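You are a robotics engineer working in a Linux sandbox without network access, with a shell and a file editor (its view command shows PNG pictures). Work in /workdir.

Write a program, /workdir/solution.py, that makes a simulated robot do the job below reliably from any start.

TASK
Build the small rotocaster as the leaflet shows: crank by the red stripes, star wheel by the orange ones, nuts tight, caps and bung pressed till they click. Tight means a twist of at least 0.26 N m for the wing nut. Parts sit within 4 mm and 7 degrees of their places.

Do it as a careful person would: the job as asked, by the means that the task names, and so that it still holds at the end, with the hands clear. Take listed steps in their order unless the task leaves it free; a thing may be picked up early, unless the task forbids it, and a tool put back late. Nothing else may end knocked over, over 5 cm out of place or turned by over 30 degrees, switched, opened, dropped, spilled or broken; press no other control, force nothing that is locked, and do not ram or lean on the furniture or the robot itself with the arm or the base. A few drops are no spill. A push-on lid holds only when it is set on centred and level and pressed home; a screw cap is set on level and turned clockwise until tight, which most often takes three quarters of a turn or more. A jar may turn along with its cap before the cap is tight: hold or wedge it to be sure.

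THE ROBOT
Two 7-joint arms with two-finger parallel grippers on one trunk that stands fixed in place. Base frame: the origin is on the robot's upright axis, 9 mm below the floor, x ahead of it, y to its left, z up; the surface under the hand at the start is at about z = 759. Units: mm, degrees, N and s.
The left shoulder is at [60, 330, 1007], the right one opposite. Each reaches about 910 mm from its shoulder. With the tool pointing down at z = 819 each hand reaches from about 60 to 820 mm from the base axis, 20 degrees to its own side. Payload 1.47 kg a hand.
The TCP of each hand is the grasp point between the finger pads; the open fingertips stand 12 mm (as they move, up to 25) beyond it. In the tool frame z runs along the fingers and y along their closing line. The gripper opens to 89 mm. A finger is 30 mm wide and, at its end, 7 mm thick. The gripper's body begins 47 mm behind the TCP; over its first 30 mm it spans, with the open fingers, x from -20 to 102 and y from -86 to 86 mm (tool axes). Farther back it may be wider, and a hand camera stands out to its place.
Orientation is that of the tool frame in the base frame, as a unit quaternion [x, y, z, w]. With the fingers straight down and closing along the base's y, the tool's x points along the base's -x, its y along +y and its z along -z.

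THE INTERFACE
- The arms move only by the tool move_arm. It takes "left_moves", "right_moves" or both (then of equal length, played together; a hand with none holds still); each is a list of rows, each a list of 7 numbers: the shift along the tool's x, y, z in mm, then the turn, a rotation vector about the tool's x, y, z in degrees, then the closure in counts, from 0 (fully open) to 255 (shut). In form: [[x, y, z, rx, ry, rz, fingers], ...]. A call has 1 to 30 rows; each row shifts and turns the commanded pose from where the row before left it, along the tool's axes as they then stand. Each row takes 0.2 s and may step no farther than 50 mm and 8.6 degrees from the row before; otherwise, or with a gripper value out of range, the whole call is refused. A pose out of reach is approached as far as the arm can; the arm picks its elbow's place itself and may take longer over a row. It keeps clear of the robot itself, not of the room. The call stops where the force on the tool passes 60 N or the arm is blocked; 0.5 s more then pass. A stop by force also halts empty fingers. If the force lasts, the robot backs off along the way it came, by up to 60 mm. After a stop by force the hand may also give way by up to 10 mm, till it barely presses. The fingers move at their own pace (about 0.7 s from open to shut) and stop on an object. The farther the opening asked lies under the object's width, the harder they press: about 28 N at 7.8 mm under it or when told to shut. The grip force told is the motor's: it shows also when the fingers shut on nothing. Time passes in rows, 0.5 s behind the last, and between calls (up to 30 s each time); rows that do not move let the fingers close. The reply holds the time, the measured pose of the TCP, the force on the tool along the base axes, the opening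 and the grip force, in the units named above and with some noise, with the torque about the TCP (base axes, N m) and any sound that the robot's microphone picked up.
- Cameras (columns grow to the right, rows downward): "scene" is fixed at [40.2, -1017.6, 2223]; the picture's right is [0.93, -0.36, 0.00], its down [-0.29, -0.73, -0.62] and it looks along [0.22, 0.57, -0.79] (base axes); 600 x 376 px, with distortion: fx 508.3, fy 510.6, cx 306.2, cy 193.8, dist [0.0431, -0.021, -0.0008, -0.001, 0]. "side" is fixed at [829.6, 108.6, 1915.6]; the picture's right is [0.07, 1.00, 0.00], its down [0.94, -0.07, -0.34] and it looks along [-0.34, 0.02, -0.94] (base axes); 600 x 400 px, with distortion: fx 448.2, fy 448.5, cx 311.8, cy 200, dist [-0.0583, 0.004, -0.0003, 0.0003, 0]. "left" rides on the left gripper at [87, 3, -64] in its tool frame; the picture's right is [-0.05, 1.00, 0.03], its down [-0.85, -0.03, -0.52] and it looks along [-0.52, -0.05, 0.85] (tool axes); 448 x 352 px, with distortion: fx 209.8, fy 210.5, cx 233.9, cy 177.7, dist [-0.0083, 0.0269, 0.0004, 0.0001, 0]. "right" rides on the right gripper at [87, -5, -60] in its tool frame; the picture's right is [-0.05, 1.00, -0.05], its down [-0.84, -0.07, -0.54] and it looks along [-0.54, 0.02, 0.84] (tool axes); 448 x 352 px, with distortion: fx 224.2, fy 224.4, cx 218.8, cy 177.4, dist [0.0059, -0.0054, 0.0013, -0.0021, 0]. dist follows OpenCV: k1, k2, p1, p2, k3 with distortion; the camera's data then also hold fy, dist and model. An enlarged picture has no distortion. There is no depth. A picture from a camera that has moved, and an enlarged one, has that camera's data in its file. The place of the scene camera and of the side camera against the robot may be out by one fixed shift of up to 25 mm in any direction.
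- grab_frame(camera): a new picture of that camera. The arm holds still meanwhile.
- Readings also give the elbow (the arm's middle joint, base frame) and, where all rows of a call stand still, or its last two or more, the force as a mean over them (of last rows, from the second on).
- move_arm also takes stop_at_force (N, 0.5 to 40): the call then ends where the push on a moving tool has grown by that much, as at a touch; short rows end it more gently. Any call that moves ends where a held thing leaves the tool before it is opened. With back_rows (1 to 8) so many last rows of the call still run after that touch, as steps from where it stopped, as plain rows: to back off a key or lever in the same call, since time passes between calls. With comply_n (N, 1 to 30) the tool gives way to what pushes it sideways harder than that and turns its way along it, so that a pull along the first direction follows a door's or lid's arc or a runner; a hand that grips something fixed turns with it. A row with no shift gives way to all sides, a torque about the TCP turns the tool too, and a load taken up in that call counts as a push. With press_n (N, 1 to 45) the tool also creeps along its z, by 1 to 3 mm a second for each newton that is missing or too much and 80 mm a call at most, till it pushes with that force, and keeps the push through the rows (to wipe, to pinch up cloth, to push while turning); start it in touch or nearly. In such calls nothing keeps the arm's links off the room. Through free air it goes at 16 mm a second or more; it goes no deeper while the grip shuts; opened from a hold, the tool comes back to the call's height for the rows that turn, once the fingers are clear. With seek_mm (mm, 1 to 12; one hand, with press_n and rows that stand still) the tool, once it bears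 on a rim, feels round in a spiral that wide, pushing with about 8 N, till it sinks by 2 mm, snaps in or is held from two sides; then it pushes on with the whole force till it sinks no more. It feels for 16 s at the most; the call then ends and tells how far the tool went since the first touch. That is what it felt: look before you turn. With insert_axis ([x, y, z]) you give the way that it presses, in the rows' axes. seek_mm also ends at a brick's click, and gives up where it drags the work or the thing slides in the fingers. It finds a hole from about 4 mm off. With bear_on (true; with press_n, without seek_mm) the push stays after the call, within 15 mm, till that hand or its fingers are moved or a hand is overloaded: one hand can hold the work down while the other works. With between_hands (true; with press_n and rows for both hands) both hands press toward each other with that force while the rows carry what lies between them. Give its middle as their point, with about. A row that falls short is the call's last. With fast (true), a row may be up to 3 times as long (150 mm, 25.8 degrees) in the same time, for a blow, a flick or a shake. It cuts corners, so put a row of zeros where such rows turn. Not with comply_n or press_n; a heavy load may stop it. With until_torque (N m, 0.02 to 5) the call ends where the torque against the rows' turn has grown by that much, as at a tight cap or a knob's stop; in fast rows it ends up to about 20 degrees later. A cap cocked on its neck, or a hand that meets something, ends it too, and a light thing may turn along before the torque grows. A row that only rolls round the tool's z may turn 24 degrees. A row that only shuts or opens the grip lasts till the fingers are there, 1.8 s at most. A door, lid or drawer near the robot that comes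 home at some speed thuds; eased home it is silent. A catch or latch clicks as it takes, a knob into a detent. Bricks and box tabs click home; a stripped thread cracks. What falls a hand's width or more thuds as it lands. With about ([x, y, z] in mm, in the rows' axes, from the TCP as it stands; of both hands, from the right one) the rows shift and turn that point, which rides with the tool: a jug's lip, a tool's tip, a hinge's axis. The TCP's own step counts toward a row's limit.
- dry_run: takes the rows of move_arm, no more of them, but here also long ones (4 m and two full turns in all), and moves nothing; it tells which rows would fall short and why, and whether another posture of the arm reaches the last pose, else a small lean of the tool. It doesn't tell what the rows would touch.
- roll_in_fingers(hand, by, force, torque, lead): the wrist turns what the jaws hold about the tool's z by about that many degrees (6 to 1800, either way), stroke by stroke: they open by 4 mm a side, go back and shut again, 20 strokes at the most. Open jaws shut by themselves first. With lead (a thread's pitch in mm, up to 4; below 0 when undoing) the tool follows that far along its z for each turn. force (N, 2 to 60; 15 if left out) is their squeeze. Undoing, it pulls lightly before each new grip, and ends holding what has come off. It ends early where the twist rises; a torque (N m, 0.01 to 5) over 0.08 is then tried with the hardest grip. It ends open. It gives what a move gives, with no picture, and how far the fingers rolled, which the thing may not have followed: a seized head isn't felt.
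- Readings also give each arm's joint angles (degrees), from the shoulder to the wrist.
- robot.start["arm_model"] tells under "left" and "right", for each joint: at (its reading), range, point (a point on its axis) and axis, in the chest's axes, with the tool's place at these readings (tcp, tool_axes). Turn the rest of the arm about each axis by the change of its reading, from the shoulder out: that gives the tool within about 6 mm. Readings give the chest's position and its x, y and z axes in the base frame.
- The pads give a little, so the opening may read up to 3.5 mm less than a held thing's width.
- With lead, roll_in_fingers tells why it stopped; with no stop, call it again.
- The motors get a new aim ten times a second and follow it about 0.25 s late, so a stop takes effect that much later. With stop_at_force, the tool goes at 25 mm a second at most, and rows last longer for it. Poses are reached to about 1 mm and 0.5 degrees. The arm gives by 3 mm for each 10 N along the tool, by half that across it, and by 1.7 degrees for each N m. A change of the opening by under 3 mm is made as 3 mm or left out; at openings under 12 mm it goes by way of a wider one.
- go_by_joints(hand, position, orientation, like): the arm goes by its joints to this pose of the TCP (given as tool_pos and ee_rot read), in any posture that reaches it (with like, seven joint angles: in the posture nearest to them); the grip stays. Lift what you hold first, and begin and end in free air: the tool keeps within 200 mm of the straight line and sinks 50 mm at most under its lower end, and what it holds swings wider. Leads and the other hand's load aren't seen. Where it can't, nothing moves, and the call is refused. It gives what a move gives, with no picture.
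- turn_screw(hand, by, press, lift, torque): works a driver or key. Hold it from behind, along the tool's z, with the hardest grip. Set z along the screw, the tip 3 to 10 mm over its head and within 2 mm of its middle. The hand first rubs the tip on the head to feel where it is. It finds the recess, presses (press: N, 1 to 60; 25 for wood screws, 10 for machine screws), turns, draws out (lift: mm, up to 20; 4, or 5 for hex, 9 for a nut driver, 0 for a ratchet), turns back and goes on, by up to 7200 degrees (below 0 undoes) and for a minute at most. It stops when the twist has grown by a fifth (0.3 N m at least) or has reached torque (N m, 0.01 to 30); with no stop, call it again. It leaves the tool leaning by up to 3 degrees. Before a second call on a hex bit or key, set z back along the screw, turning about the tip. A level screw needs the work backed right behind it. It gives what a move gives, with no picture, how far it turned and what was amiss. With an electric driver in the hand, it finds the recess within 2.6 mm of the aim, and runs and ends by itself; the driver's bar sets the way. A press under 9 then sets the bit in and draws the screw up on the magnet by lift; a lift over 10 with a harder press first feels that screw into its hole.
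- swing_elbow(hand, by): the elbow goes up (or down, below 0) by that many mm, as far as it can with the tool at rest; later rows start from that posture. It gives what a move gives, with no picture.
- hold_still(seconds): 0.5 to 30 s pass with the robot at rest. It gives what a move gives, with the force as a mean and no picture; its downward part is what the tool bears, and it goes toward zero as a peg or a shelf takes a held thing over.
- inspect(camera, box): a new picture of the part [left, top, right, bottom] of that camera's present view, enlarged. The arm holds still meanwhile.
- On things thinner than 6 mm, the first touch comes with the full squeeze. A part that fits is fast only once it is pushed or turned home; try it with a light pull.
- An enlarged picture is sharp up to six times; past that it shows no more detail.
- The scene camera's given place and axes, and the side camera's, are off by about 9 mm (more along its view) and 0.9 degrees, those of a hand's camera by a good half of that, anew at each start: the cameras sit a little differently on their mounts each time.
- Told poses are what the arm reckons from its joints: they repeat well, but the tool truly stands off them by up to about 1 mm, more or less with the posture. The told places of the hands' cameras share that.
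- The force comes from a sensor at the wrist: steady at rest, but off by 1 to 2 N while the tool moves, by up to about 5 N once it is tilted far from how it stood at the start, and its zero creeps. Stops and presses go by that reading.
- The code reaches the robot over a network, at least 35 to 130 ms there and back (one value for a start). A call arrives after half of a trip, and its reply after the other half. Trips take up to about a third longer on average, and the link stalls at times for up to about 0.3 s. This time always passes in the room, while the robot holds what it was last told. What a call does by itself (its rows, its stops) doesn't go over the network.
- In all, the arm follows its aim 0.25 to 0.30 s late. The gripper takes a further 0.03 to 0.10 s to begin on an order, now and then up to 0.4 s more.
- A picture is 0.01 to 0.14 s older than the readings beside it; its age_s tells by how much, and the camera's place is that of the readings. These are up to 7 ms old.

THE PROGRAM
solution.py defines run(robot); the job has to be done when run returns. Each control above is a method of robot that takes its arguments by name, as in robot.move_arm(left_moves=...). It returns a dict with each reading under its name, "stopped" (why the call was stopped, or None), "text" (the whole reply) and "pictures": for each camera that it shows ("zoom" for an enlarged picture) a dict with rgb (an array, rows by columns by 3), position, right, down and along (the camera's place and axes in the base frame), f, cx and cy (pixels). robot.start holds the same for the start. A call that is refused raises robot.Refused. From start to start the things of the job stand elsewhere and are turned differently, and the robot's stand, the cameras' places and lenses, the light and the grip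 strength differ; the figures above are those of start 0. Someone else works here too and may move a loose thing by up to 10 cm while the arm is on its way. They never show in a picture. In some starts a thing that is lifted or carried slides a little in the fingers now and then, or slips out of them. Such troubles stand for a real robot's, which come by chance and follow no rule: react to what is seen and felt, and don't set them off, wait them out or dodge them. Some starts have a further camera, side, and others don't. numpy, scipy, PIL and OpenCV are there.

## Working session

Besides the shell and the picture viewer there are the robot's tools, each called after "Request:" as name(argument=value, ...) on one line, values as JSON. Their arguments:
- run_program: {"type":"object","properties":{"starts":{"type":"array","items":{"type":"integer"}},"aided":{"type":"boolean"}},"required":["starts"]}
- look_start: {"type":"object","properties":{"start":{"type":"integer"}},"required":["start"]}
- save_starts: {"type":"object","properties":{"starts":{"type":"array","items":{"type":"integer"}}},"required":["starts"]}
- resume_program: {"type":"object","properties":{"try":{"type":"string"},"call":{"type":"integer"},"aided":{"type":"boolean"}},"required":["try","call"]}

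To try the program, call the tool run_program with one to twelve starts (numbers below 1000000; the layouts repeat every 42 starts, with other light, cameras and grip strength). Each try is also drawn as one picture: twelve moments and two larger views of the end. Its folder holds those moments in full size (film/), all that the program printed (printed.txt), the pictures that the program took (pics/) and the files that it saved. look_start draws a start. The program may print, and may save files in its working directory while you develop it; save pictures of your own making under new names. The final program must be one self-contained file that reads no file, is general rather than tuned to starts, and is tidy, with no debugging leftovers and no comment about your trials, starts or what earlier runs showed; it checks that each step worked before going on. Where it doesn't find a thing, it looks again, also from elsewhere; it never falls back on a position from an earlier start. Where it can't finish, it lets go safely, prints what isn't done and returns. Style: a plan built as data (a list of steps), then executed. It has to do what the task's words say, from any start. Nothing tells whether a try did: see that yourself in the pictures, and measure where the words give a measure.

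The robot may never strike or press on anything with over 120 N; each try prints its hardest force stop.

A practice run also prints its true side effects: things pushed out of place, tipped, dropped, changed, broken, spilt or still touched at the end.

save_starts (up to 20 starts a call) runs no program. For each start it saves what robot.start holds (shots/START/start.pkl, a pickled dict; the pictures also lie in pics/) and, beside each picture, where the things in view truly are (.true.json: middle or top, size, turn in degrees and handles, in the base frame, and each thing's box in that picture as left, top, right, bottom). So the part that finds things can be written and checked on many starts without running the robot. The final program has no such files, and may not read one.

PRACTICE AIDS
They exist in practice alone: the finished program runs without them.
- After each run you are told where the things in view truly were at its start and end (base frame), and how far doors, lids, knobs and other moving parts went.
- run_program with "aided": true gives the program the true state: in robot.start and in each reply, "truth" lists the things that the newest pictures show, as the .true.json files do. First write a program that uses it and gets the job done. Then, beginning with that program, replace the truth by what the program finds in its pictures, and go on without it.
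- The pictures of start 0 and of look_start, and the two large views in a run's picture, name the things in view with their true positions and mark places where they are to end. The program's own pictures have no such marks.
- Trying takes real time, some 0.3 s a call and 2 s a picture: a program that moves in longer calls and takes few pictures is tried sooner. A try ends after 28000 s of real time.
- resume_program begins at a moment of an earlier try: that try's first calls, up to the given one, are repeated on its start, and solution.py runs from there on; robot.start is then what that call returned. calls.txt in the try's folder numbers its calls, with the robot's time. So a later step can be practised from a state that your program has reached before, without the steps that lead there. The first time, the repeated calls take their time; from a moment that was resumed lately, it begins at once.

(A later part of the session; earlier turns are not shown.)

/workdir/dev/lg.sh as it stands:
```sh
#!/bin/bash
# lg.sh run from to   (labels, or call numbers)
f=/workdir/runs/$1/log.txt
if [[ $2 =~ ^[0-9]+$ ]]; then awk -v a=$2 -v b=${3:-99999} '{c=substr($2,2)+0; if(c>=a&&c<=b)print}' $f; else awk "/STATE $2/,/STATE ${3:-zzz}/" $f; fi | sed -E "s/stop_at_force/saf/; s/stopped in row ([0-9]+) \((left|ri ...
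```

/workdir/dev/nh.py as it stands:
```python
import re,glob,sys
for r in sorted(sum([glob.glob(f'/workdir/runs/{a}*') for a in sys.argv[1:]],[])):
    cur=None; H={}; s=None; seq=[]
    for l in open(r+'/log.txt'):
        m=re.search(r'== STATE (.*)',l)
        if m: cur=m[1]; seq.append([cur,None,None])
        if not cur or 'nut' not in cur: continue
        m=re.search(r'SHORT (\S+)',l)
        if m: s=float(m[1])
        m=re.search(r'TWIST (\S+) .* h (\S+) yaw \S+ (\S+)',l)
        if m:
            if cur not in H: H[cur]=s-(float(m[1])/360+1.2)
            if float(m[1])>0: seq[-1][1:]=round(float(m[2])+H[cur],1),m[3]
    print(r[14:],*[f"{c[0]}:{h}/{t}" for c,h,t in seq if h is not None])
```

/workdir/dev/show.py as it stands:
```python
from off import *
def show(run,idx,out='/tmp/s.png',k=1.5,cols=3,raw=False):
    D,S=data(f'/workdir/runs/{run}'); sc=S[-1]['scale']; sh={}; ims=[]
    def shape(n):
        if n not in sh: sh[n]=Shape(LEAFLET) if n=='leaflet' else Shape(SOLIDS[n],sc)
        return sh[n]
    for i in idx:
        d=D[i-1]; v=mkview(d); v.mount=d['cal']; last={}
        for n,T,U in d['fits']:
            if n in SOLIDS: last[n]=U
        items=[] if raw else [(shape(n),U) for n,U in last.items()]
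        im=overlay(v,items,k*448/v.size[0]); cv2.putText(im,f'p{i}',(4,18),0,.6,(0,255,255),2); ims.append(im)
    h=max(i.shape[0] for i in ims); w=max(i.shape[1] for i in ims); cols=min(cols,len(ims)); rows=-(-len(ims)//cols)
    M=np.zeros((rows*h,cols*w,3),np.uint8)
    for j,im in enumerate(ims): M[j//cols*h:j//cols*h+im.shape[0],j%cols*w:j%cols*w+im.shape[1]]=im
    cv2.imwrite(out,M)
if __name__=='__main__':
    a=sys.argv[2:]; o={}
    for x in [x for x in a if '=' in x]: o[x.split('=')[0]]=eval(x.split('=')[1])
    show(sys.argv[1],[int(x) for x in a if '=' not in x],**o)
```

Request:
run_program(starts=[146,147,148,149,150,151,152,153,154,155,156,157])

```text
start 146: the program ran to its end; ended at 1931 s after 1165 calls; force stops 0; side effects: none; picture: runs/045_start146/film.png
truly, at the start (base frame, mm): caster base board middle [499.0, 202.0, 776.0], turned 175.0 degrees; upright middle [712.0, -147.0, 837.0], turned -170.0 degrees; frame rest middle [300.0, 662.0, 816.0], turned -73.0 degrees; upright middle [723.0, -209.0, 837.0], turned -170.0 degrees; frame rest middle [537.0, 379.0, 816.0], turned 20.0 degrees; striker peg middle [578.0, -208.0, 778.0], turned -106.0 degrees; outer frame middle [633.0, 641.0, 768.0], turned 124.0 degrees; inner frame middle [329.0, 458.0, 790.0], turned 26.0 degrees; star wheel middle [607.0, -259.0, 776.0], turned 159.0 degrees; crank middle [452.0, -21.0, 763.0], turned 1.0 degrees; lower mould half middle [481.0, -480.0, 768.0], turned -16.0 degrees; upper mould half middle [597.0, -459.0, 765.0], turned -127.0 degrees; clamp batten middle [323.0, -344.0, 759.0], turned 128.0 degrees; blue bearing cap middle [644.0, -317.0, 761.0], turned -81.0 degrees; blue bearing cap middle [533.0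, -274.0, 761.0], turned 121.0 degrees; black bearing cap middle [553.0, -154.0, 761.0], turned -139.0 degrees
truly, at the end (base frame, mm): caster base board middle [499.0, 202.0, 776.0], turned 175.0 degrees; upright middle [636.0, 191.0, 838.0], turned -95.0 degrees; frame rest middle [494.0, 130.0, 826.0], turned -5.0 degrees; upright middle [362.0, 213.0, 838.0], turned -95.0 degrees; frame rest middle [505.0, 274.0, 826.0], turned -5.0 degrees; striker peg middle [476.0, 203.0, 786.0], turned 96.0 degrees; outer frame middle [489.0, 203.0, 903.0], turned 175.0 degrees; inner frame middle [501.0, 213.0, 925.0], turned 175.0 degrees; star wheel middle [508.0, 305.0, 907.0], turned 80.0 degrees; crank middle [323.0, 244.0, 905.0], turned 175.0 degrees; lower mould half middle [500.0, 202.0, 909.0], turned -4.0 degrees; upper mould half middle [500.0, 202.0, 929.0], turned -4.0 degrees; clamp batten middle [501.0, 202.0, 946.0], turned -4.0 degrees; blue bearing cap middle [637.0, 191.0, 915.0], turned -95.0 degrees; blue bearing cap middle [362.0, 213.0, 915.0], turned 86.0 degrees; black bearing cap middle [493.0, 119.0, 915.0], turned 175.0 degrees
c1165 The rotocaster is built.
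c1165 real 2991 cpu 261 pics 177

start 147: the program ran to its end; ended at 1956 s after 1177 calls; force stops 0; side effects: none; picture: runs/045_start147/film.png
truly, at the start (base frame, mm): caster base board middle [569.0, -5.0, 773.0], turned 158.0 degrees; upright middle [746.0, -395.0, 830.0], turned 147.0 degrees; frame rest middle [547.0, 429.0, 811.0], turned 91.0 degrees; upright middle [713.0, -445.0, 830.0], turned -33.0 degrees; frame rest middle [475.0, 551.0, 811.0], turned -39.0 degrees; striker peg middle [526.0, -426.0, 775.0], turned 171.0 degrees; outer frame middle [774.0, 440.0, 765.0], turned -117.0 degrees; inner frame middle [540.0, 295.0, 786.0], turned 86.0 degrees; star wheel middle [679.0, -496.0, 791.0], turned 57.0 degrees; crank middle [299.0, -84.0, 760.0], turned -13.0 degrees; lower mould half middle [282.0, -313.0, 765.0], turned -172.0 degrees; upper mould half middle [374.0, -584.0, 762.0], turned 72.0 degrees; clamp batten middle [337.0, -445.0, 756.0], turned -172.0 degrees; black bearing cap middle [704.0, -245.0, 758.0], turned 49.0 degrees; black bearing cap middle [420.0, -336.0, 758.0], turned -11.0 degrees; blue bearing cap middle [565.0, -254.0, 758.0], turned 137.0 degrees
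truly, at the end (base frame, mm): caster base board middle [570.0, -5.0, 773.0], turned 158.0 degrees; upright middle [691.0, -54.0, 832.0], turned -112.0 degrees; frame rest middle [544.0, -68.0, 820.0], turned -22.0 degrees; upright middle [449.0, 44.0, 832.0], turned 68.0 degrees; frame rest middle [596.0, 59.0, 820.0], turned -22.0 degrees; striker peg middle [550.0, 4.0, 782.0], turned -43.0 degrees; outer frame middle [561.0, -2.0, 894.0], turned 158.0 degrees; inner frame middle [574.0, 3.0, 914.0], turned 158.0 degrees; star wheel middle [607.0, 86.0, 897.0], turned 158.0 degrees; crank middle [422.0, 83.0, 896.0], turned 158.0 degrees; lower mould half middle [570.0, -6.0, 899.0], turned -22.0 degrees; upper mould half middle [570.0, -6.0, 919.0], turned 158.0 degrees; clamp batten middle [570.0, -6.0, 935.0], turned -23.0 degrees; black bearing cap middle [691.0, -54.0, 905.0], turned -112.0 degrees; black bearing cap middle [449.0, 44.0, 905.0], turned 68.0 degrees; blue bearing cap middle [541.0, -78.0, 905.0], turned 158.0 degrees
c613 crank: the fingers met something on their way round the crank
c618 crank: the crank isn't where it was
c1177 The rotocaster is built.
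c1177 real 3263 cpu 242 pics 180

start 148: the program ran to its end; ended at 1889 s after 1206 calls; force stops 0; side effects: none; picture: runs/045_start148/film.png
truly, at the start (base frame, mm): caster base board middle [496.0, 111.0, 780.0], turned 10.0 degrees; upright middle [604.0, -276.0, 838.0], turned -179.0 degrees; frame rest middle [314.0, 568.0, 818.0], turned -9.0 degrees; upright middle [604.0, -336.0, 838.0], turned -179.0 degrees; frame rest middle [752.0, 366.0, 818.0], turned -41.0 degrees; striker peg middle [730.0, -382.0, 782.0], turned 120.0 degrees; outer frame middle [715.0, 558.0, 773.0], turned 22.0 degrees; inner frame middle [485.0, 344.0, 793.0], turned -87.0 degrees; star wheel middle [605.0, -397.0, 798.0], turned 91.0 degrees; crank middle [384.0, -425.0, 768.0], turned 73.0 degrees; lower mould half middle [271.0, -243.0, 772.0], turned 126.0 degrees; upper mould half middle [387.0, -540.0, 770.0], turned -3.0 degrees; clamp batten middle [284.0, -444.0, 764.0], turned -117.0 degrees; black bearing cap middle [419.0, -338.0, 766.0], turned 74.0 degrees; black bearing cap middle [459.0, -454.0, 766.0], turned -74.0 degrees; blue bearing cap middle [427.0, -84.0, 766.0], turned 78.0 degrees
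truly, at the end (base frame, mm): caster base board middle [496.0, 111.0, 780.0], turned 10.0 degrees; upright middle [367.0, 88.0, 839.0], turned 100.0 degrees; frame rest middle [508.0, 44.0, 827.0], turned -170.0 degrees; upright middle [625.0, 134.0, 839.0], turned 100.0 degrees; frame rest middle [485.0, 179.0, 827.0], turned -170.0 degrees; striker peg middle [518.0, 115.0, 789.0], turned 135.0 degrees; outer frame middle [508.0, 113.0, 901.0], turned 10.0 degrees; inner frame middle [499.0, 102.0, 922.0], turned 10.0 degrees; star wheel middle [515.0, 14.0, 905.0], turned -170.0 degrees; crank middle [670.0, 115.0, 903.0], turned 10.0 degrees; lower mould half middle [498.0, 112.0, 906.0], turned 10.0 degrees; upper mould half middle [498.0, 112.0, 926.0], turned 10.0 degrees; clamp batten middle [497.0, 113.0, 942.0], turned 10.0 degrees; black bearing cap middle [625.0, 134.0, 912.0], turned 100.0 degrees; black bearing cap middle [367.0, 88.0, 912.0], turned 100.0 degrees; blue bearing cap middle [511.0, 34.0, 912.0], turned -171.0 degrees
c408 plain-side upright's cap: the fingers missed the black cap
c1200 The rotocaster is built.
c1200 real 3045 cpu 225 pics 187

start 149: the program ran to its end; ended at 1934 s after 1184 calls; force stops 1, the hardest at 60 N; side effects: none; picture: runs/045_start149/film.png
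truly, at the start (base frame, mm): caster base board middle [587.0, 88.0, 771.0], turned -158.0 degrees; upright middle [759.0, -239.0, 825.0], turned 178.0 degrees; frame rest middle [567.0, 513.0, 807.0], turned -115.0 degrees; upright middle [756.0, -297.0, 825.0], turned 178.0 degrees; frame rest middle [305.0, 618.0, 807.0], turned -87.0 degrees; striker peg middle [489.0, -354.0, 773.0], turned 47.0 degrees; outer frame middle [820.0, 476.0, 763.0], turned 58.0 degrees; inner frame middle [386.0, 356.0, 783.0], turned -91.0 degrees; star wheel middle [838.0, -357.0, 771.0], turned -96.0 degrees; crank middle [720.0, -512.0, 759.0], turned -131.0 degrees; lower mould half middle [535.0, -135.0, 763.0], turned 89.0 degrees; upper mould half middle [519.0, -523.0, 761.0], turned -106.0 degrees; clamp batten middle [397.0, -412.0, 755.0], turned 167.0 degrees; black bearing cap middle [591.0, -345.0, 757.0], turned -77.0 degrees; black bearing cap middle [345.0, -266.0, 757.0], turned 171.0 degrees; blue bearing cap middle [489.0, -281.0, 757.0], turned -69.0 degrees
truly, at the end (base frame, mm): caster base board middle [587.0, 88.0, 771.0], turned -158.0 degrees; upright middle [702.0, 135.0, 826.0], turned 112.0 degrees; frame rest middle [564.0, 148.0, 815.0], turned 22.0 degrees; upright middle [472.0, 41.0, 826.0], turned -68.0 degrees; frame rest middle [612.0, 28.0, 815.0], turned 22.0 degrees; striker peg middle [568.0, 81.0, 779.0], turned -45.0 degrees; outer frame middle [579.0, 85.0, 885.0], turned -158.0 degrees; inner frame middle [585.0, 97.0, 905.0], turned -158.0 degrees; star wheel middle [553.0, 175.0, 889.0], turned 22.0 degrees; crank middle [429.0, 51.0, 887.0], turned -158.0 degrees; lower mould half middle [589.0, 87.0, 890.0], turned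 22.0 degrees; upper mould half middle [588.0, 88.0, 909.0], turned 22.0 degrees; clamp batten middle [588.0, 87.0, 924.0], turned -159.0 degrees; black bearing cap middle [702.0, 135.0, 896.0], turned -68.0 degrees; black bearing cap middle [472.0, 41.0, 896.0], turned 113.0 degrees; blue bearing cap middle [617.0, 19.0, 896.0], turned -158.0 degrees
c524 plain-side frame cap: the fingers missed the blue cap
c1170 The rotocaster is built.
c1170 real 3173 cpu 218 pics 181

start 150: the program ran to its end; ended at 2352 s after 1408 calls; force stops 0; side effects: none; picture: runs/045_start150/film.png
truly, at the start (base frame, mm): caster base board middle [455.0, 124.0, 777.0], turned -172.0 degrees; upright middle [713.0, -138.0, 832.0], turned -177.0 degrees; frame rest middle [297.0, 594.0, 813.0], turned -156.0 degrees; upright middle [716.0, -195.0, 832.0], turned -177.0 degrees; frame rest middle [497.0, 635.0, 813.0], turned 117.0 degrees; striker peg middle [669.0, -537.0, 779.0], turned 66.0 degrees; outer frame middle [670.0, 485.0, 770.0], turned 69.0 degrees; inner frame middle [409.0, 417.0, 790.0], turned -128.0 degrees; star wheel middle [810.0, -319.0, 777.0], turned 25.0 degrees; crank middle [302.0, -52.0, 766.0], turned 157.0 degrees; lower mould half middle [492.0, -425.0, 770.0], turned -68.0 degrees; upper mould half middle [439.0, -544.0, 767.0], turned -62.0 degrees; clamp batten middle [429.0, -114.0, 762.0], turned -81.0 degrees; blue bearing cap middle [546.0, -220.0, 764.0], turned -100.0 degrees; blue bearing cap middle [415.0, -286.0, 764.0], turned -30.0 degrees; black bearing cap middle [513.0, -284.0, 764.0], turned 127.0 degrees
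truly, at the end (base frame, mm): caster base board middle [455.0, 124.0, 777.0], turned -172.0 degrees; upright middle [578.0, 142.0, 833.0], turned -82.0 degrees; frame rest middle [447.0, 188.0, 822.0], turned -172.0 degrees; upright middle [333.0, 106.0, 833.0], turned 98.0 degrees; frame rest middle [464.0, 60.0, 822.0], turned -171.0 degrees; striker peg middle [435.0, 121.0, 786.0], turned -113.0 degrees; outer frame middle [447.0, 123.0, 892.0], turned -172.0 degrees; inner frame middle [455.0, 133.0, 911.0], turned -172.0 degrees; star wheel middle [443.0, 217.0, 895.0], turned -172.0 degrees; crank middle [293.0, 126.0, 893.0], turned -172.0 degrees; lower mould half middle [456.0, 124.0, 897.0], turned 8.0 degrees; upper mould half middle [456.0, 123.0, 915.0], turned 8.0 degrees; clamp batten middle [456.0, 124.0, 930.0], turned 7.0 degrees; blue bearing cap middle [333.0, 106.0, 902.0], turned 98.0 degrees; blue bearing cap middle [578.0, 142.0, 902.0], turned -81.0 degrees; black bearing cap middle [446.0, 197.0, 902.0], turned 8.0 degrees
c248 red-side upright: the upright won't go in
c476 plain-side upright's cap: the blue cap isn't where it was
c860 crank: the crank won't go in
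c1408 The rotocaster is built.
c1408 real 3452 cpu 201 pics 209

start 151: the program ran to its end; ended at 3092 s after 1505 calls; force stops 1, the hardest at 62 N; side effects: none; picture: runs/045_start151/film.png
truly, at the start (base frame, mm): caster base board middle [522.0, 11.0, 780.0], turned 88.0 degrees; upright middle [714.0, -223.0, 838.0], turned -176.0 degrees; frame rest middle [579.0, 487.0, 818.0], turned -52.0 degrees; upright middle [718.0, -283.0, 838.0], turned -176.0 degrees; frame rest middle [606.0, 331.0, 818.0], turned 102.0 degrees; striker peg middle [245.0, -409.0, 782.0], turned 120.0 degrees; outer frame middle [753.0, 407.0, 773.0], turned 98.0 degrees; inner frame middle [410.0, 377.0, 793.0], turned -177.0 degrees; star wheel middle [821.0, -397.0, 766.0], turned 56.0 degrees; crank middle [308.0, -35.0, 768.0], turned 143.0 degrees; lower mould half middle [291.0, -289.0, 772.0], turned 103.0 degrees; upper mould half middle [401.0, -383.0, 770.0], turned -44.0 degrees; clamp batten middle [439.0, -238.0, 764.0], turned -102.0 degrees; black bearing cap middle [484.0, -324.0, 766.0], turned -47.0 degrees; black bearing cap middle [350.0, -155.0, 766.0], turned 95.0 degrees; blue bearing cap middle [557.0, -345.0, 769.0], turned -59.0 degrees
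truly, at the end (base frame, mm): caster base board middle [522.0, 11.0, 780.0], turned 88.0 degrees; upright middle [517.0, -119.0, 839.0], turned -2.0 degrees; frame rest middle [591.0, 9.0, 827.0], turned -92.0 degrees; upright middle [527.0, 143.0, 839.0], turned 178.0 degrees; frame rest middle [454.0, 15.0, 827.0], turned 88.0 degrees; striker peg middle [523.0, 34.0, 789.0], turned -175.0 degrees; outer frame middle [523.0, 24.0, 901.0], turned 88.0 degrees; inner frame middle [533.0, 13.0, 922.0], turned 88.0 degrees; star wheel middle [622.0, 9.0, 905.0], turned -93.0 degrees; crank middle [556.0, 183.0, 903.0], turned 87.0 degrees; lower mould half middle [522.0, 13.0, 907.0], turned -93.0 degrees; upper mould half middle [522.0, 13.0, 926.0], turned -93.0 degrees; clamp batten middle [522.0, 14.0, 942.0], turned -93.0 degrees; black bearing cap middle [527.0, 143.0, 913.0], turned -3.0 degrees; black bearing cap middle [517.0, -119.0, 913.0], turned 177.0 degrees; blue bearing cap middle [601.0, 10.0, 913.0], turned -92.0 degrees
c195 red-side upright: the upright has slipped out of the fingers
c288 plain-side upright: no upright lies so that it can be taken
c312 plain-side upright: the upright isn't where it was
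c467 plain-side upright: no upright lies so that it can be taken
c549 plain-side upright: the fingers missed the upright
c561 plain-side upright: the fingers missed the upright
c652 inner frame: the inner frame has slipped out of the fingers
c713 red-side upright's cap: the black cap has slipped out of the fingers
c1505 The rotocaster is built.
c1505 real 4654 cpu 934 pics 323

start 152: the program ran to its end; ended at 2052 s after 1211 calls; force stops 0; side effects: none; picture: runs/045_start152/film.png
truly, at the start (base frame, mm): caster base board middle [567.0, 100.0, 762.0], turned -86.0 degrees; upright middle [777.0, -172.0, 819.0], turned 170.0 degrees; frame rest middle [373.0, 565.0, 799.0], turned 17.0 degrees; upright middle [767.0, -230.0, 819.0], turned 170.0 degrees; frame rest middle [408.0, 702.0, 799.0], turned -139.0 degrees; striker peg middle [597.0, -260.0, 764.0], turned 8.0 degrees; outer frame middle [721.0, 601.0, 755.0], turned 89.0 degrees; inner frame middle [502.0, 396.0, 775.0], turned 3.0 degrees; star wheel middle [670.0, -311.0, 748.0], turned 10.0 degrees; crank middle [622.0, -94.0, 750.0], turned 59.0 degrees; lower mould half middle [354.0, 100.0, 754.0], turned 60.0 degrees; upper mould half middle [454.0, -402.0, 752.0], turned -73.0 degrees; clamp batten middle [356.0, -273.0, 746.0], turned 114.0 degrees; blue bearing cap middle [648.0, -236.0, 748.0], turned -66.0 degrees; blue bearing cap middle [498.0, -158.0, 748.0], turned -166.0 degrees; black bearing cap middle [564.0, -273.0, 748.0], turned 118.0 degrees
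truly, at the end (base frame, mm): caster base board middle [567.0, 100.0, 762.0], turned -86.0 degrees; upright middle [558.0, 228.0, 820.0], turned -176.0 degrees; frame rest middle [500.0, 96.0, 808.0], turned 94.0 degrees; upright middle [576.0, -28.0, 820.0], turned -176.0 degrees; frame rest middle [635.0, 105.0, 808.0], turned -86.0 degrees; striker peg middle [569.0, 79.0, 771.0], turned -81.0 degrees; outer frame middle [567.0, 90.0, 881.0], turned -86.0 degrees; inner frame middle [556.0, 100.0, 901.0], turned -86.0 degrees; star wheel middle [468.0, 93.0, 884.0], turned 94.0 degrees; crank middle [553.0, -69.0, 883.0], turned -86.0 degrees; lower mould half middle [566.0, 100.0, 886.0], turned -86.0 degrees; upper mould half middle [566.0, 100.0, 905.0], turned 94.0 degrees; clamp batten middle [566.0, 101.0, 921.0], turned -86.0 degrees; blue bearing cap middle [557.0, 228.0, 892.0], turned 5.0 degrees; blue bearing cap middle [576.0, -28.0, 892.0], turned -176.0 degrees; black bearing cap middle [643.0, 106.0, 892.0], turned -86.0 degrees
c322 red-side upright's cap: the blue cap isn't where it was
c1211 The rotocaster is built.
c1211 real 3250 cpu 213 pics 181

start 153: the program ran to its end; ended at 1764 s after 1100 calls; force stops 0; side effects: none; picture: runs/045_start153/film.png
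truly, at the start (base frame, mm): caster base board middle [561.0, -33.0, 779.0], turned 74.0 degrees; upright middle [686.0, -247.0, 838.0], turned 172.0 degrees; frame rest middle [537.0, 654.0, 818.0], turned 57.0 degrees; upright middle [677.0, -309.0, 838.0], turned 172.0 degrees; frame rest middle [297.0, 523.0, 818.0], turned 136.0 degrees; striker peg middle [360.0, -186.0, 781.0], turned 13.0 degrees; outer frame middle [616.0, 359.0, 771.0], turned 93.0 degrees; inner frame middle [414.0, 378.0, 792.0], turned -169.0 degrees; star wheel middle [591.0, -325.0, 779.0], turned 81.0 degrees; crank middle [367.0, -284.0, 766.0], turned 35.0 degrees; lower mould half middle [395.0, -434.0, 771.0], turned 153.0 degrees; upper mould half middle [294.0, -468.0, 768.0], turned 170.0 degrees; clamp batten middle [335.0, -35.0, 762.0], turned -109.0 degrees; blue bearing cap middle [462.0, -226.0, 764.0], turned -161.0 degrees; blue bearing cap middle [554.0, -409.0, 764.0], turned 150.0 degrees; black bearing cap middle [566.0, -256.0, 764.0], turned 20.0 degrees
truly, at the end (base frame, mm): caster base board middle [561.0, -32.0, 779.0], turned 74.0 degrees; upright middle [523.0, -162.0, 839.0], turned 164.0 degrees; frame rest middle [493.0, -12.0, 827.0], turned -106.0 degrees; upright middle [599.0, 97.0, 839.0], turned 164.0 degrees; frame rest middle [629.0, -52.0, 827.0], turned -106.0 degrees; striker peg middle [567.0, -11.0, 788.0], turned 87.0 degrees; outer frame middle [564.0, -22.0, 904.0], turned 74.0 degrees; inner frame middle [571.0, -35.0, 925.0], turned 73.0 degrees; star wheel middle [659.0, -61.0, 907.0], turned 74.0 degrees; crank middle [637.0, 129.0, 906.0], turned 74.0 degrees; lower mould half middle [560.0, -32.0, 909.0], turned 73.0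 degrees; upper mould half middle [561.0, -32.0, 929.0], turned 73.0 degrees; clamp batten middle [560.0, -31.0, 946.0], turned 73.0 degrees; blue bearing cap middle [599.0, 97.0, 915.0], turned -16.0 degrees; blue bearing cap middle [523.0, -162.0, 915.0], turned 164.0 degrees; black bearing cap middle [484.0, -9.0, 915.0], turned 74.0 degrees
c1100 The rotocaster is built.
c1100 real 2779 cpu 203 pics 172

start 154: the program ran to its end; ended at 2181 s after 1282 calls; force stops 0; side effects: none; picture: runs/045_start154/film.png
truly, at the start (base frame, mm): caster base board middle [458.0, 5.0, 781.0], turned -169.0 degrees; upright middle [714.0, -277.0, 841.0], turned -174.0 degrees; frame rest middle [321.0, 418.0, 820.0], turned 22.0 degrees; upright middle [721.0, -339.0, 841.0], turned -174.0 degrees; frame rest middle [439.0, 454.0, 820.0], turned -80.0 degrees; striker peg middle [327.0, -557.0, 783.0], turned 38.0 degrees; outer frame middle [696.0, 428.0, 773.0], turned -171.0 degrees; inner frame middle [354.0, 232.0, 794.0], turned -108.0 degrees; star wheel middle [798.0, -396.0, 781.0], turned 81.0 degrees; crank middle [512.0, -225.0, 768.0], turned 154.0 degrees; lower mould half middle [513.0, -381.0, 772.0], turned -41.0 degrees; upper mould half middle [541.0, -493.0, 770.0], turned 83.0 degrees; clamp batten middle [374.0, -447.0, 764.0], turned -176.0 degrees; blue bearing cap middle [608.0, -465.0, 766.0], turned -62.0 degrees; blue bearing cap middle [594.0, -319.0, 766.0], turned -73.0 degrees; black bearing cap middle [635.0, -294.0, 766.0], turned 115.0 degrees
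truly, at the end (base frame, mm): caster base board middle [458.0, 5.0, 781.0], turned -169.0 degrees; upright middle [325.0, -21.0, 842.0], turned -79.0 degrees; frame rest middle [472.0, -64.0, 829.0], turned -169.0 degrees; upright middle [591.0, 31.0, 842.0], turned -79.0 degrees; frame rest middle [445.0, 75.0, 829.0], turned 11.0 degrees; striker peg middle [435.0, 2.0, 790.0], turned -168.0 degrees; outer frame middle [449.0, 4.0, 906.0], turned -169.0 degrees; inner frame middle [457.0, 17.0, 927.0], turned -169.0 degrees; star wheel middle [439.0, 108.0, 910.0], turned -169.0 degrees; crank middle [280.0, -1.0, 908.0], turned -169.0 degrees; lower mould half middle [459.0, 7.0, 912.0], turned 11.0 degrees; upper mould half middle [459.0, 7.0, 932.0], turned 11.0 degrees; clamp batten middle [459.0, 6.0, 948.0], turned -169.0 degrees; blue bearing cap middle [325.0, -21.0, 918.0], turned 101.0 degrees; blue bearing cap middle [591.0, 31.0, 918.0], turned 99.0 degrees; black bearing cap middle [475.0, -74.0, 918.0], turned -169.0 degrees
c77 peg: the peg has slipped out of the fingers
c843 first wing nut: the wing nut has slipped out of the fingers
c876 first wing nut: the wing nut has slipped out of the fingers
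c1282 The rotocaster is built.
c1282 real 3378 cpu 298 pics 206

start 155: the program ran to its end; ended at 1839 s after 1132 calls; force stops 0; side effects: none; picture: runs/045_start155/film.png
truly, at the start (base frame, mm): caster base board middle [566.0, 21.0, 770.0], turned -10.0 degrees; upright middle [693.0, -258.0, 830.0], turned 165.0 degrees; frame rest middle [357.0, 543.0, 809.0], turned -169.0 degrees; upright middle [677.0, -318.0, 830.0], turned 165.0 degrees; frame rest middle [484.0, 508.0, 809.0], turned 52.0 degrees; striker peg middle [561.0, -442.0, 772.0], turned 12.0 degrees; outer frame middle [789.0, 450.0, 762.0], turned -163.0 degrees; inner frame middle [450.0, 341.0, 784.0], turned -177.0 degrees; star wheel middle [759.0, -398.0, 770.0], turned -172.0 degrees; crank middle [488.0, -235.0, 757.0], turned 55.0 degrees; lower mould half middle [423.0, -374.0, 762.0], turned -110.0 degrees; upper mould half middle [392.0, -521.0, 759.0], turned 42.0 degrees; clamp batten middle [332.0, 92.0, 753.0], turned -77.0 degrees; black bearing cap middle [563.0, -208.0, 755.0], turned -104.0 degrees; black bearing cap middle [541.0, -357.0, 755.0], turned -86.0 degrees; blue bearing cap middle [576.0, -333.0, 755.0], turned -86.0 degrees
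truly, at the end (base frame, mm): caster base board middle [566.0, 21.0, 770.0], turned -10.0 degrees; upright middle [699.0, -3.0, 831.0], turned -100.0 degrees; frame rest middle [579.0, 91.0, 819.0], turned 170.0 degrees; upright middle [433.0, 45.0, 831.0], turned -100.0 degrees; frame rest middle [554.0, -48.0, 819.0], turned -11.0 degrees; striker peg middle [588.0, 17.0, 779.0], turned -7.0 degrees; outer frame middle [578.0, 19.0, 895.0], turned -10.0 degrees; inner frame middle [565.0, 10.0, 916.0], turned -10.0 degrees; star wheel middle [549.0, -80.0, 898.0], turned 170.0 degrees; crank middle [736.0, -38.0, 897.0], turned -10.0 degrees; lower mould half middle [567.0, 21.0, 900.0], turned 169.0 degrees; upper mould half middle [567.0, 21.0, 920.0], turned -11.0 degrees; clamp batten middle [567.0, 20.0, 937.0], turned 168.0 degrees; black bearing cap middle [433.0, 45.0, 906.0], turned 80.0 degrees; black bearing cap middle [699.0, -3.0, 906.0], turned 80.0 degrees; blue bearing cap middle [581.0, 100.0, 906.0], turned -10.0 degrees
c345 red-side upright's cap: the black cap isn't where it was
c1132 The rotocaster is built.
c1132 real 2897 cpu 236 pics 177

start 156: the program ran to its end; ended at 2275 s after 1242 calls; force stops 0; side effects: none; picture: runs/045_start156/film.png
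truly, at the start (base frame, mm): caster base board middle [555.0, 121.0, 775.0], turned 82.0 degrees; upright middle [682.0, -139.0, 837.0], turned -175.0 degrees; frame rest middle [539.0, 774.0, 815.0], turned 15.0 degrees; upright middle [688.0, -203.0, 837.0], turned -175.0 degrees; frame rest middle [550.0, 628.0, 815.0], turned 82.0 degrees; striker peg middle [629.0, -381.0, 777.0], turned 55.0 degrees; outer frame middle [902.0, 512.0, 767.0], turned -57.0 degrees; inner frame middle [516.0, 458.0, 789.0], turned -123.0 degrees; star wheel middle [776.0, -284.0, 775.0], turned 161.0 degrees; crank middle [743.0, -44.0, 761.0], turned -169.0 degrees; lower mould half middle [377.0, -382.0, 766.0], turned 65.0 degrees; upper mould half middle [474.0, -443.0, 764.0], turned 74.0 degrees; clamp batten middle [340.0, -227.0, 757.0], turned 97.0 degrees; blue bearing cap middle [586.0, -265.0, 759.0], turned -112.0 degrees; blue bearing cap middle [450.0, -245.0, 759.0], turned -105.0 degrees; black bearing cap middle [411.0, -90.0, 759.0], turned 111.0 degrees
truly, at the end (base frame, mm): caster base board middle [555.0, 121.0, 775.0], turned 82.0 degrees; upright middle [535.0, -17.0, 838.0], turned -8.0 degrees; frame rest middle [627.0, 110.0, 825.0], turned -98.0 degrees; upright middle [574.0, 260.0, 838.0], turned 172.0 degrees; frame rest middle [482.0, 132.0, 825.0], turned 82.0 degrees; striker peg middle [558.0, 145.0, 784.0], turned 165.0 degrees; outer frame middle [556.0, 131.0, 904.0], turned 82.0 degrees; inner frame middle [565.0, 118.0, 926.0], turned 82.0 degrees; star wheel middle [659.0, 104.0, 908.0], turned 82.0 degrees; crank middle [608.0, 297.0, 906.0], turned 82.0 degrees; lower mould half middle [553.0, 120.0, 910.0], turned -98.0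 degrees; upper mould half middle [553.0, 119.0, 931.0], turned -99.0 degrees; clamp batten middle [553.0, 119.0, 948.0], turned -99.0 degrees; blue bearing cap middle [574.0, 260.0, 916.0], turned -8.0 degrees; blue bearing cap middle [535.0, -17.0, 916.0], turned 172.0 degrees; black bearing cap middle [638.0, 108.0, 916.0], turned 82.0 degrees
c173 red-side upright: the upright has slipped out of the fingers
c1237 The rotocaster is built.
c1237 real 3553 cpu 416 pics 204

start 157: the program ran to its end; ended at 1780 s after 1097 calls; force stops 1, the hardest at 60 N; side effects: none; picture: runs/045_start157/film.png
truly, at the start (base frame, mm): caster base board middle [624.0, 20.0, 767.0], turned -14.0 degrees; upright middle [722.0, -341.0, 823.0], turned 173.0 degrees; frame rest middle [477.0, 504.0, 804.0], turned -91.0 degrees; upright middle [715.0, -399.0, 823.0], turned 171.0 degrees; frame rest middle [692.0, 587.0, 804.0], turned -89.0 degrees; striker peg middle [363.0, -508.0, 769.0], turned -177.0 degrees; outer frame middle [824.0, 389.0, 760.0], turned 83.0 degrees; inner frame middle [519.0, 288.0, 780.0], turned 138.0 degrees; star wheel middle [708.0, -458.0, 784.0], turned 83.0 degrees; crank middle [400.0, 1.0, 755.0], turned -92.0 degrees; lower mould half middle [718.0, -263.0, 759.0], turned 148.0 degrees; upper mould half middle [380.0, -411.0, 757.0], turned 125.0 degrees; clamp batten middle [458.0, -172.0, 751.0], turned -145.0 degrees; blue bearing cap middle [594.0, -194.0, 756.0], turned -137.0 degrees; blue bearing cap middle [366.0, -185.0, 753.0], turned 56.0 degrees; black bearing cap middle [512.0, -297.0, 753.0], turned -106.0 degrees
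truly, at the end (base frame, mm): caster base board middle [590.0, 24.0, 767.0], turned -17.0 degrees; upright middle [470.0, 60.0, 824.0], turned -107.0 degrees; frame rest middle [571.0, -39.0, 812.0], turned -17.0 degrees; upright middle [711.0, -13.0, 824.0], turned 73.0 degrees; frame rest middle [610.0, 87.0, 812.0], turned 163.0 degrees; striker peg middle [611.0, 18.0, 776.0], turned 167.0 degrees; outer frame middle [600.0, 21.0, 883.0], turned -17.0 degrees; inner frame middle [587.0, 15.0, 903.0], turned -17.0 degrees; star wheel middle [562.0, -66.0, 887.0], turned 163.0 degrees; crank middle [740.0, -49.0, 885.0], turned -17.0 degrees; lower mould half middle [590.0, 25.0, 888.0], turned -17.0 degrees; upper mould half middle [590.0, 25.0, 907.0], turned -17.0 degrees; clamp batten middle [589.0, 25.0, 923.0], turned 162.0 degrees; blue bearing cap middle [711.0, -13.0, 894.0], turned -107.0 degrees; blue bearing cap middle [470.0, 60.0, 894.0], turned 73.0 degrees; black bearing cap middle [612.0, 96.0, 894.0], turned -17.0 degrees
c1097 The rotocaster is built.
c1097 real 2759 cpu 140 pics 174
```

```bash
cd /workdir; python3 dev/nh.py 045 | cut -c1-200; grep -h "WINGS\|ASIDE" runs/045_start*/log.txt | sed 's/.*\] *//' | tr '\n' ' '; echo; dev/lg.sh 045_start150 160 250 | grep -v go_b | cut -c1-150 | head -50
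```

```text
045_start146 f:1.4/0.02 s:-0.1/0.13 f:-0.3/0.4 s:-0.3/0.45 f:-0.0/0.46
045_start147 f:1.3/0.01 s:0.3/0.13 f:0.1/0.39 s:0.3/0.42 f:-0.2/0.42
045_start148 f:1.3/0.02 s:0.1/0.15 f:-0.2/0.41 s:0.3/0.41 f:-0.1/0.52
045_start149 f:0.9/0.02 s:0.1/0.14 f:-0.5/0.42 s:-0.2/0.4 f:-0.4/0.51
045_start150 f:1.7/0.02 s:-0.6/0.13 f:-0.3/0.41 s:-0.0/0.4 f:0.3/0.49
045_start151 f:1.5/0.02 s:0.2/0.12 f:0.3/0.4 s:-0.4/0.47 f:0.7/0.55
045_start152 f:1.2/0.03 s:0.2/0.12 f:-0.2/0.42 s:0.3/0.39 f:-0.3/0.41
045_start153 f:1.7/0.02 s:0.1/0.12 f:0.1/0.4 s:0.2/0.4 f:1.0/0.48
045_start154 f:1.6/0.04 s:0.2/0.12 f:0.2/0.41 s:-0.2/0.44 f:0.3/0.52
045_start155 f:1.1/0.02 s:0.5/0.19 f:-0.3/0.43 s:0.7/0.46 f:-0.3/0.41
045_start156 f:1.0/0.02 s:0.9/0.12 f:-0.0/0.44 s:0.2/0.43 f:-0.4/0.54
045_start157 f:1.2/0.02 s:-0.1/0.16 f:-0.1/0.46 s:0.7/0.42 f:0.2/0.47
WINGS 0.41 WINGS 0.2 WINGS 1.57 WINGS -0.25 WINGS 1.07 WINGS 0.06 WINGS -0.36 WINGS 0.26 WINGS 0.98 WINGS 0.46 WINGS 0.49 WINGS -0.03 WINGS 0.49 WINGS -0.37 WINGS 1.64 WINGS -0.53 WINGS 1.26 WINGS 0.62 WINGS -0.49 WINGS 0.12 WINGS 0.57 WINGS 0.37 WINGS 0.58 WINGS 0.05 WINGS 0.44 WINGS -0.44 WINGS 0.12 WINGS 0.48 WINGS -0.17 WINGS -0.1 WINGS -0.36 WINGS 0.14 WINGS 0.5 WINGS -0.45 WINGS 0.02 WINGS -0.01 
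[c161 p44] sight upright [.1 -.2 .] [-. -. .] sup .89
[c173 p45] hand upright [-.9 -.5 .9] [.7 .9 .] sup .79
[c174 p46] sight board [. -.2 .] [-. . .1] sup .93
[c178 p47] hand upright [-3.6 -.1 9.6] [-.4 -.1 -.3] sup .9
[c178 p47] host board [-.4 -.1 .2] [. . .] sup .97
[c182 p47] r {saf: 3} TOUCH [333.1 109. 922.6] F [-.1 .2 -.3] M [.03 -.04 -.01] g 14.5
[c183 p47] r {p6} [333.5 109.1 922.5] F [-1. -1.2 5.6] M [-.01 .08 .02] g 14.5
[c183 p47] SHORT 21.64
[c184 p47] r {p1} [333.3 108.5 922.5] F [-.1 .3 .1] M [.03 -.03 .] g 14.5
[c187 p48] hand upright [-.2 . .1] [. .1 .] sup .86
[c187 p48] host board [-.3 -.2 .4] [. . .] sup .96
[c192 p48] r {saf: 3} TOUCH [333.3 109.7 922.6] F [-.4 .4 .] M [.02 -.01 -.01] g 14.5
[c193 p48] r {p6} [333.7 109.9 922.6] F [-1.1 -1.5 6.3] M [-.14 .15 .03] g 14.5
[c193 p48] SHORT 21.78
[c194 p48] r {p1} [333.4 109.5 922.6] F [. .4 .5] M [-.02 -.01 -.01] g 14.5
[c197 p49] hand upright [. . .] [. . .] sup .9
[c197 p49] host board [-.3 -.1 .5] [. . .] sup .96
[c202 p49] r {saf: 3} TOUCH [332.7 107.8 921.5] F [-.3 -.2 .] M [-.06 -.03 .] g 14.5
[c203 p49] r {p6} [333. 107.8 921.4] F [-1.4 -2.1 6.8] M [-.24 .11 .06] g 14.5
[c203 p49] SHORT 20.62
[c204 p49] r {p1} [332.8 107.7 921.4] F [-.8 .2 .3] M [-.07 -.02 .] g 14.5
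[c207 p50] hand upright [-. . -.] [-. . .] sup .91
[c207 p50] host board [-.1 . .6] [. . .] sup .96
[c212 p50] r {saf: 3} TOUCH [332.7 111.1 922.8] F [.1 .7 .] M [-.03 -.02 -.01] g 14.5
[c213 p50] r {p6} [333.1 111.5 922.8] F [-1.1 -1.4 6.4] M [-.17 .11 .03] g 14.5
[c213 p50] SHORT 22.11
[c214 p50] r {p1} [332.9 111.1 922.7] F [.1 .5 .1] M [.03 . -.01] g 14.5
[c217 p51] hand upright [. -.1 -.] [.1 -. .1] sup .89
[c217 p51] host board [-.3 -. .5] [. . .] sup .97
[c222 p51] r {saf: 3} TOUCH [332. 109.3 922.7] F [-.4 . .3] M [.04 -.09 -.01] g 14.5
[c223 p51] r {p6} [332.3 109.6 922.7] F [-1.5 -2. 6.5] M [-.07 .03 .02] g 14.5
[c223 p51] SHORT 21.99
[c224 p51] r {p1} [332.2 109.8 922.7] F [-.5 .1 .1] M [.05 -.06 -.01] g 14.5
[c227 p52] hand upright [.2 . -.1] [.1 -.1 .1] sup .89
[c227 p52] host board [-.1 -.2 .4] [. . .] sup .95
[c232 p52] r {saf: 3} TOUCH [333.7 109.6 922.7] F [-.2 .6 .2] M [-.01 -.06 -.01] g 14.5
[c233 p52] r {p6} [334.1 109.6 922.6] F [-1.2 -1.1 5.8] M [. .06 .02] g 14.5
[c233 p52] SHORT 21.94
[c234 p52] r {p1} [333.9 109.4 922.7] F [-.4 .1 .6] M [.01 -.07 -.01] g 14.5
[c237 p53] hand upright [-.3 . .2] [-.3 . -.] sup .83
[c237 p53] host board [-.1 -.2 .4] [. . .] sup .96
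[c242 p53] r {p1} [332.5 107.4 897.5] F [-.8 .6 -.6] M [-.08 -.13 -.01] g 14.5
[c245 p53] r {p1} [332.3 106.3 894.6] F [. 2.3 .] M [.14 . -.01] g 14.5
[c247 p53] SHORT -8.16
[c248 p53] PRINT red-side upright: the upright wont go in
[c250 p53] set_down [345. -165. 763.]
```

```bash
cd /workdir; dev/lg.sh 045_start150 crank | grep -v go_b | cut -c1-150 | head -60
```

```text
[c703 p122] == STATE crank
[c703 p122] take crank right 20.81 [45, 45] w 16.92 [302. -53. 765.]
[c707 p123] sight crank [-. .3 -.] [-.1 -. .1] sup .78
[c718 p124] hand crank [-.2 -.4 .4] [.2 .1 -.1] sup .81
[c719 p125] sight outer frame [-.3 .6 -.3] [.1 -. -.1] sup .52
[c721 p126] sight outer frame [1. -. 1.] [-1.7 . 1.8] sup .63
[c726 p127] hand crank [-.1 -.1 .1] [. .1 .] sup .82
[c726 p127] host outer frame [-. . -.] [. . .] sup .0
[c731 p127] r {saf: 3} TOUCH [276. 156. 920.8] F [-.5 -.4 -2.] M [-.02 .27 .] g 16.8
[c732 p127] r {p5} [277.1 156.5 921.1] F [-5.2 -1.1 -1.] M [-.03 .36 -.3] g 16.8
[c733 p127] r {p1} [276.8 156. 921.] F [-2.5 -.3 -1.8] M [-.03 .29 -.09] g 16.8
[c735 p127] r {saf: 3} TOUCH [276.5 156.3 920.6] F [-.7 -.4 -2.3] M [-.01 .27 .01] g 16.8
[c736 p127] r {p5} [277.2 156.6 921.2] F [-5.7 -.9 -1.8] M [-.05 .37 -.26] g 16.8
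[c736 p127] SHORT 12.99
[c737 p127] r {p1} [276.6 156.6 920.9] F [-1.1 -.3 -2.] M [-.02 .24 .] g 16.8
[c740 p128] hand crank [2. .4 -.2] [.2 -.4 -.2] sup .89
[c740 p128] host outer frame [-. . -.] [. . .] sup .0
[c744 p128] r {saf: 3} TOUCH [276.7 155.3 919.3] F [-.9 -.3 -2.3] M [-.02 .25 .02] g 16.8
[c745 p128] r {p5} [277.6 155.9 919.3] F [-5.8 -.9 -1.2] M [-.05 .34 -.28] g 16.8
[c746 p128] r {p1} [277.1 155.5 919.] F [-.8 -.9 -2.2] M [. .3 -.05] g 16.8
[c748 p128] r {saf: 3} TOUCH [277. 155.6 918.8] F [-.9 -.5 -2.2] M [.01 .22 .] g 16.8
[c749 p128] r {p5} [277.7 156.5 918.7] F [-4.9 -1.3 -1.1] M [-.08 .32 -.26] g 16.8
[c749 p128] SHORT 14.11
[c750 p128] r {p1} [277.3 156. 918.6] F [-.5 .1 -1.9] M [-.06 .3 .02] g 16.8
[c753 p129] hand crank [.3 -.1 -.] [-.2 .2 .1] sup .87
[c753 p129] host outer frame [-. . -.] [. . .] sup .0
[c756 p129] r {saf: 3} TOUCH [277.3 155.1 917.3] F [-1.1 -.7 -2.6] M [.04 .25 -.03] g 16.8
[c757 p129] r {p5} [277.6 156. 917.5] F [-5. -1.2 -1.9] M [-.02 .3 -.24] g 16.8
[c757 p129] SHORT 14.29
[c758 p129] r {p1} [277.4 154.7 918.3] F [-.3 -.7 -2.7] M [.04 .25 .01] g 16.8
[c761 p130] hand crank [.1 . -.] [-.1 -. .] sup .87
[c761 p130] host outer frame [-. . -.] [. . .] sup .0
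[c766 p130] r {saf: 3} TOUCH [277.7 155.7 919.6] F [-.6 -.5 -1.8] M [. .22 .] g 16.8
[c767 p130] r {p5} [278. 156. 919.4] F [-4.7 -.9 -2.7] M [.03 .34 -.22] g 16.8
[c767 p130] SHORT 13.9
[c768 p130] r {p1} [277.6 155.6 919.6] F [-1.1 -.4 -2.4] M [.02 .24 -.02] g 16.8
[c771 p131] hand crank [. . .] [-.1 -. .] sup .86
[c771 p131] host outer frame [-. . -.] [. . .] sup .0
[c776 p131] r {saf: 3} TOUCH [277.9 156.4 918.] F [-1.2 -.7 -2.1] M [.02 .2 -.01] g 16.8
[c777 p131] r {p5} [278.2 156.9 918.2] F [-5.1 -1.5 -2.8] M [-.01 .38 -.26] g 16.8
[c777 p131] SHORT 13.64
[c778 p131] r {p1} [277.8 156.5 918.4] F [-.8 -.3 -2.2] M [.01 .25 -.02] g 16.8
[c781 p132] hand crank [.1 . .] [-. -.1 .] sup .86
[c781 p132] host outer frame [-. . -.] [. . .] sup .0
[c783 p132] r {saf: 3} TOUCH [277.7 154.2 918.9] F [-.7 .1 -2.3] M [-.02 .24 .04] g 16.8
[c784 p132] r {p5} [278.3 155.1 918.8] F [-5.4 -1.5 -1.4] M [-.11 .34 -.26] g 16.8
[c785 p132] r {p1} [277.8 154.3 919.] F [-.4 -.1 -2.] M [. .21 .04] g 16.8
[c787 p132] r {saf: 3} TOUCH [278.1 154.7 919.] F [-.6 -.5 -2.] M [-.02 .24 .01] g 16.8
[c788 p132] r {p5} [278.9 154.5 918.8] F [-5.9 -1. -1.3] M [-.05 .32 -.29] g 16.8
[c788 p132] SHORT 13.23
[c789 p132] r {p1} [278.1 154.6 918.8] F [-.8 -.5 -2.1] M [-.01 .28 -.02] g 16.8
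[c792 p133] hand crank [.1 -.1 .1] [-.1 .3 .1] sup .88
[c792 p133] host outer frame [-. . -.] [. . .] sup .0
[c797 p133] r {saf: 3} TOUCH [277.2 154.8 917.] F [-1.3 -.2 -2.5] M [. .21 .02] g 16.8
[c798 p133] r {p5} [277.5 155.7 917.2] F [-5.6 -1.3 -1.4] M [-.08 .27 -.23] g 16.8
[c798 p133] SHORT 14.41
[c799 p133] r {p1} [277. 155.5 917.] F [-1.5 -.6 -2.3] M [-.03 .22 -.01] g 16.8
[c802 p134] hand crank [-. . .] [-.1 -.2 .] sup .84
[c802 p134] host outer frame [-. . -.] [. . .] sup .0
[c807 p134] r {saf: 3} TOUCH [277.2 156.1 920.8] F [-.4 -.4 -2.2] M [-.01 .29 .] g 16.8
```

```bash
cd /workdir/dev; python3 show.py 045_start150 45 47 53 125 126 127 k=1 cols=3; sed -n 1,126p ../src/d_arm.py
```

```text
# ---------------------------------------------------------------------------
# An arm with its gripper and camera
# ---------------------------------------------------------------------------

FULL_GAP = 88.8
GIVE = 0.5  # mm that the arm yields for each newton
MOST_PRESS = 45  # N; a harder push has to be made by going deeper
DOWN = np.diag([1.0, -1.0, -1.0])
WRIST = -247 * Z  # in the tool frame


class Trouble(Exception):
    """Something didn't work out; the step is looked at afresh."""


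def tool_axes(yaw, lean=(0, 0, 0)):
    """Fingers down with the camera toward `yaw`, then leaning by a rotation vector."""
    return turn(lean) @ turn(Z * yaw) @ DOWN


def yaw_of(T):
    """The yaw that the tool would have if it were set upright."""
    return heading(turn(unit(np.cross(Z, T[:3, 2])) * angle(-Z, T[:3, 2])) @ T[:3, 0])


def tip_reach(gap):
    """How far the fingertips stand beyond the TCP; the fingers swing on links."""
    return np.sqrt(55 ** 2 - ((gap - 18) / 2) ** 2) - 29.9


@functools.lru_cache(maxsize=None)
def hand_boxes(gap):
    """The hand as (low corner, high corner) boxes in the tool frame; the first four are the fingers."""
    tip, half = tip_reach(gap), gap / 2
    finger = np.array([[(-16, half, tip - 42), (16, half + 7, tip)],
                       [(-8.5, half, tip - 46), (8.5, half + 13.5, tip - 8)],
                       [(-14, half + 1, tip - 75), (14, half + 26, tip - 41)],
                       [(-14, half + 1, tip - 85), (14, half + 38, tip - 49)],
                       [(-8, half + 1, tip - 95), (8, min(half + 51, 86), tip - 57)]])
    other = (finger * [1, -1, 1])
    fingers = np.stack([finger, np.sort(other, axis=1)], 1).reshape(-1, 2, 3)
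    body = [[(-24, -52, -80), (24, 52, -47)], [(-40, -52, -160), (40, 52, -80)],
            [(-60, -17, -127), (-30, 17, -76)], [(70, -22, -108), (112, 22, -64)],
            [(35, -8, -130), (80, 8, -88)], [(-46, -46, -290), (46, 46, -160)]]
    return np.vstack([fingers, body])


def box_corners(boxes):
    picks = np.array(list(itertools.product((0, 1), repeat=3)))
    return boxes[:, picks, [0, 1, 2]].reshape(-1, 3)


def box_distance(boxes, points):
    """The least distance between any of the boxes and any of the points."""
    if not len(points):
        return np.inf
    apart = np.maximum(np.maximum(boxes[:, None, 0] - points, points - boxes[:, None, 1]), 0)
    return np.sqrt(np.einsum("bpj,bpj->bp", apart, apart).min())


def sensitivity(tool, pivots, axes):
    """How the tool shifts and turns for a degree about each of the axes."""
    return np.c_[np.radians(np.cross(axes, tool[:3, 3] - pivots)), axes].T


class Arm:
    def __init__(self, robot, side):
        self.robot, self.side, self.reading = robot, side, robot.start
        self.outward = 1 if side == "left" else -1
        model = robot.start["arm_model"][side]
        chest = pose(robot.start["chest position"], np.array(robot.start["chest axes"]).T)
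        self.zero, self.limits = np.array(model["at"]), np.array(model["range"])
        self.pivots, self.axes = carry(chest, model["point"]), unit(model["axis"]) @ chest[:3, :3].T
        self.zero_tool = chest @ pose(model["tcp"], np.array(model["tool_axes"]).T)
        self.shoulder, self.joint_errors = self.pivots[0], np.zeros(7)
        self.lens = View(robot.start["pictures"][side], self.tool)
        self.told_mount = self.mount = self.lens.mount
        self.table_tints = [(-0.12, 0.15, 4.5)]
        self.aim, self.doubt, self.closure = self.tool, 1.0, 0
        self.parking = pose((280, self.outward * 680, 1120), tool_axes(self.outward * 57))
        self.load, self.hold, self.held_gap = None, None, 0.0
        self.idle_force, self.idle_twist, self.heard = np.zeros(3), 0.0, ""

    @property
    def told_tool(self):
        return pose(self.read("tool_pos"), Rotation.from_quat(self.read("ee_rot")).as_matrix())

    @property
    def tool(self):
        return nudged(self.told_tool, self.jacobian(self.read("joint angles")) @ self.joint_errors)

    @property
    def gap(self):
        return float(self.read("finger_gap"))

    @property
    def force(self):
        return self.read("contact_force") - self.idle_force

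    @property
    def twist(self):
        """The torque against a clockwise turn, as seen from above."""
        return self.read("moment")[2] - self.idle_twist

    @property
    def wanted_gap(self):
        return FULL_GAP * (1 - self.closure / 255)

    def read(self, name):
        return np.array(self.reading[f"{self.side}_{name}"], float)

    # Kinematics

    def chain(self, joints):
        """The tool's pose and each joint's pivot and axis at these joint angles."""
        R, p, pivots, axes = np.eye(3), np.zeros(3), [], []
        for pivot, axis, by in zip(self.pivots, self.axes, joints - self.zero):
            pivots.append(R @ pivot + p)
            axes.append(R @ axis)
            R = R @ turn(axis * by)
            p = pivots[-1] - R @ pivot
        return pose(p, R) @ self.zero_tool, np.array(pivots), np.array(axes)

    def jacobian(self, joints):
        return sensitivity(*self.chain(joints))
```

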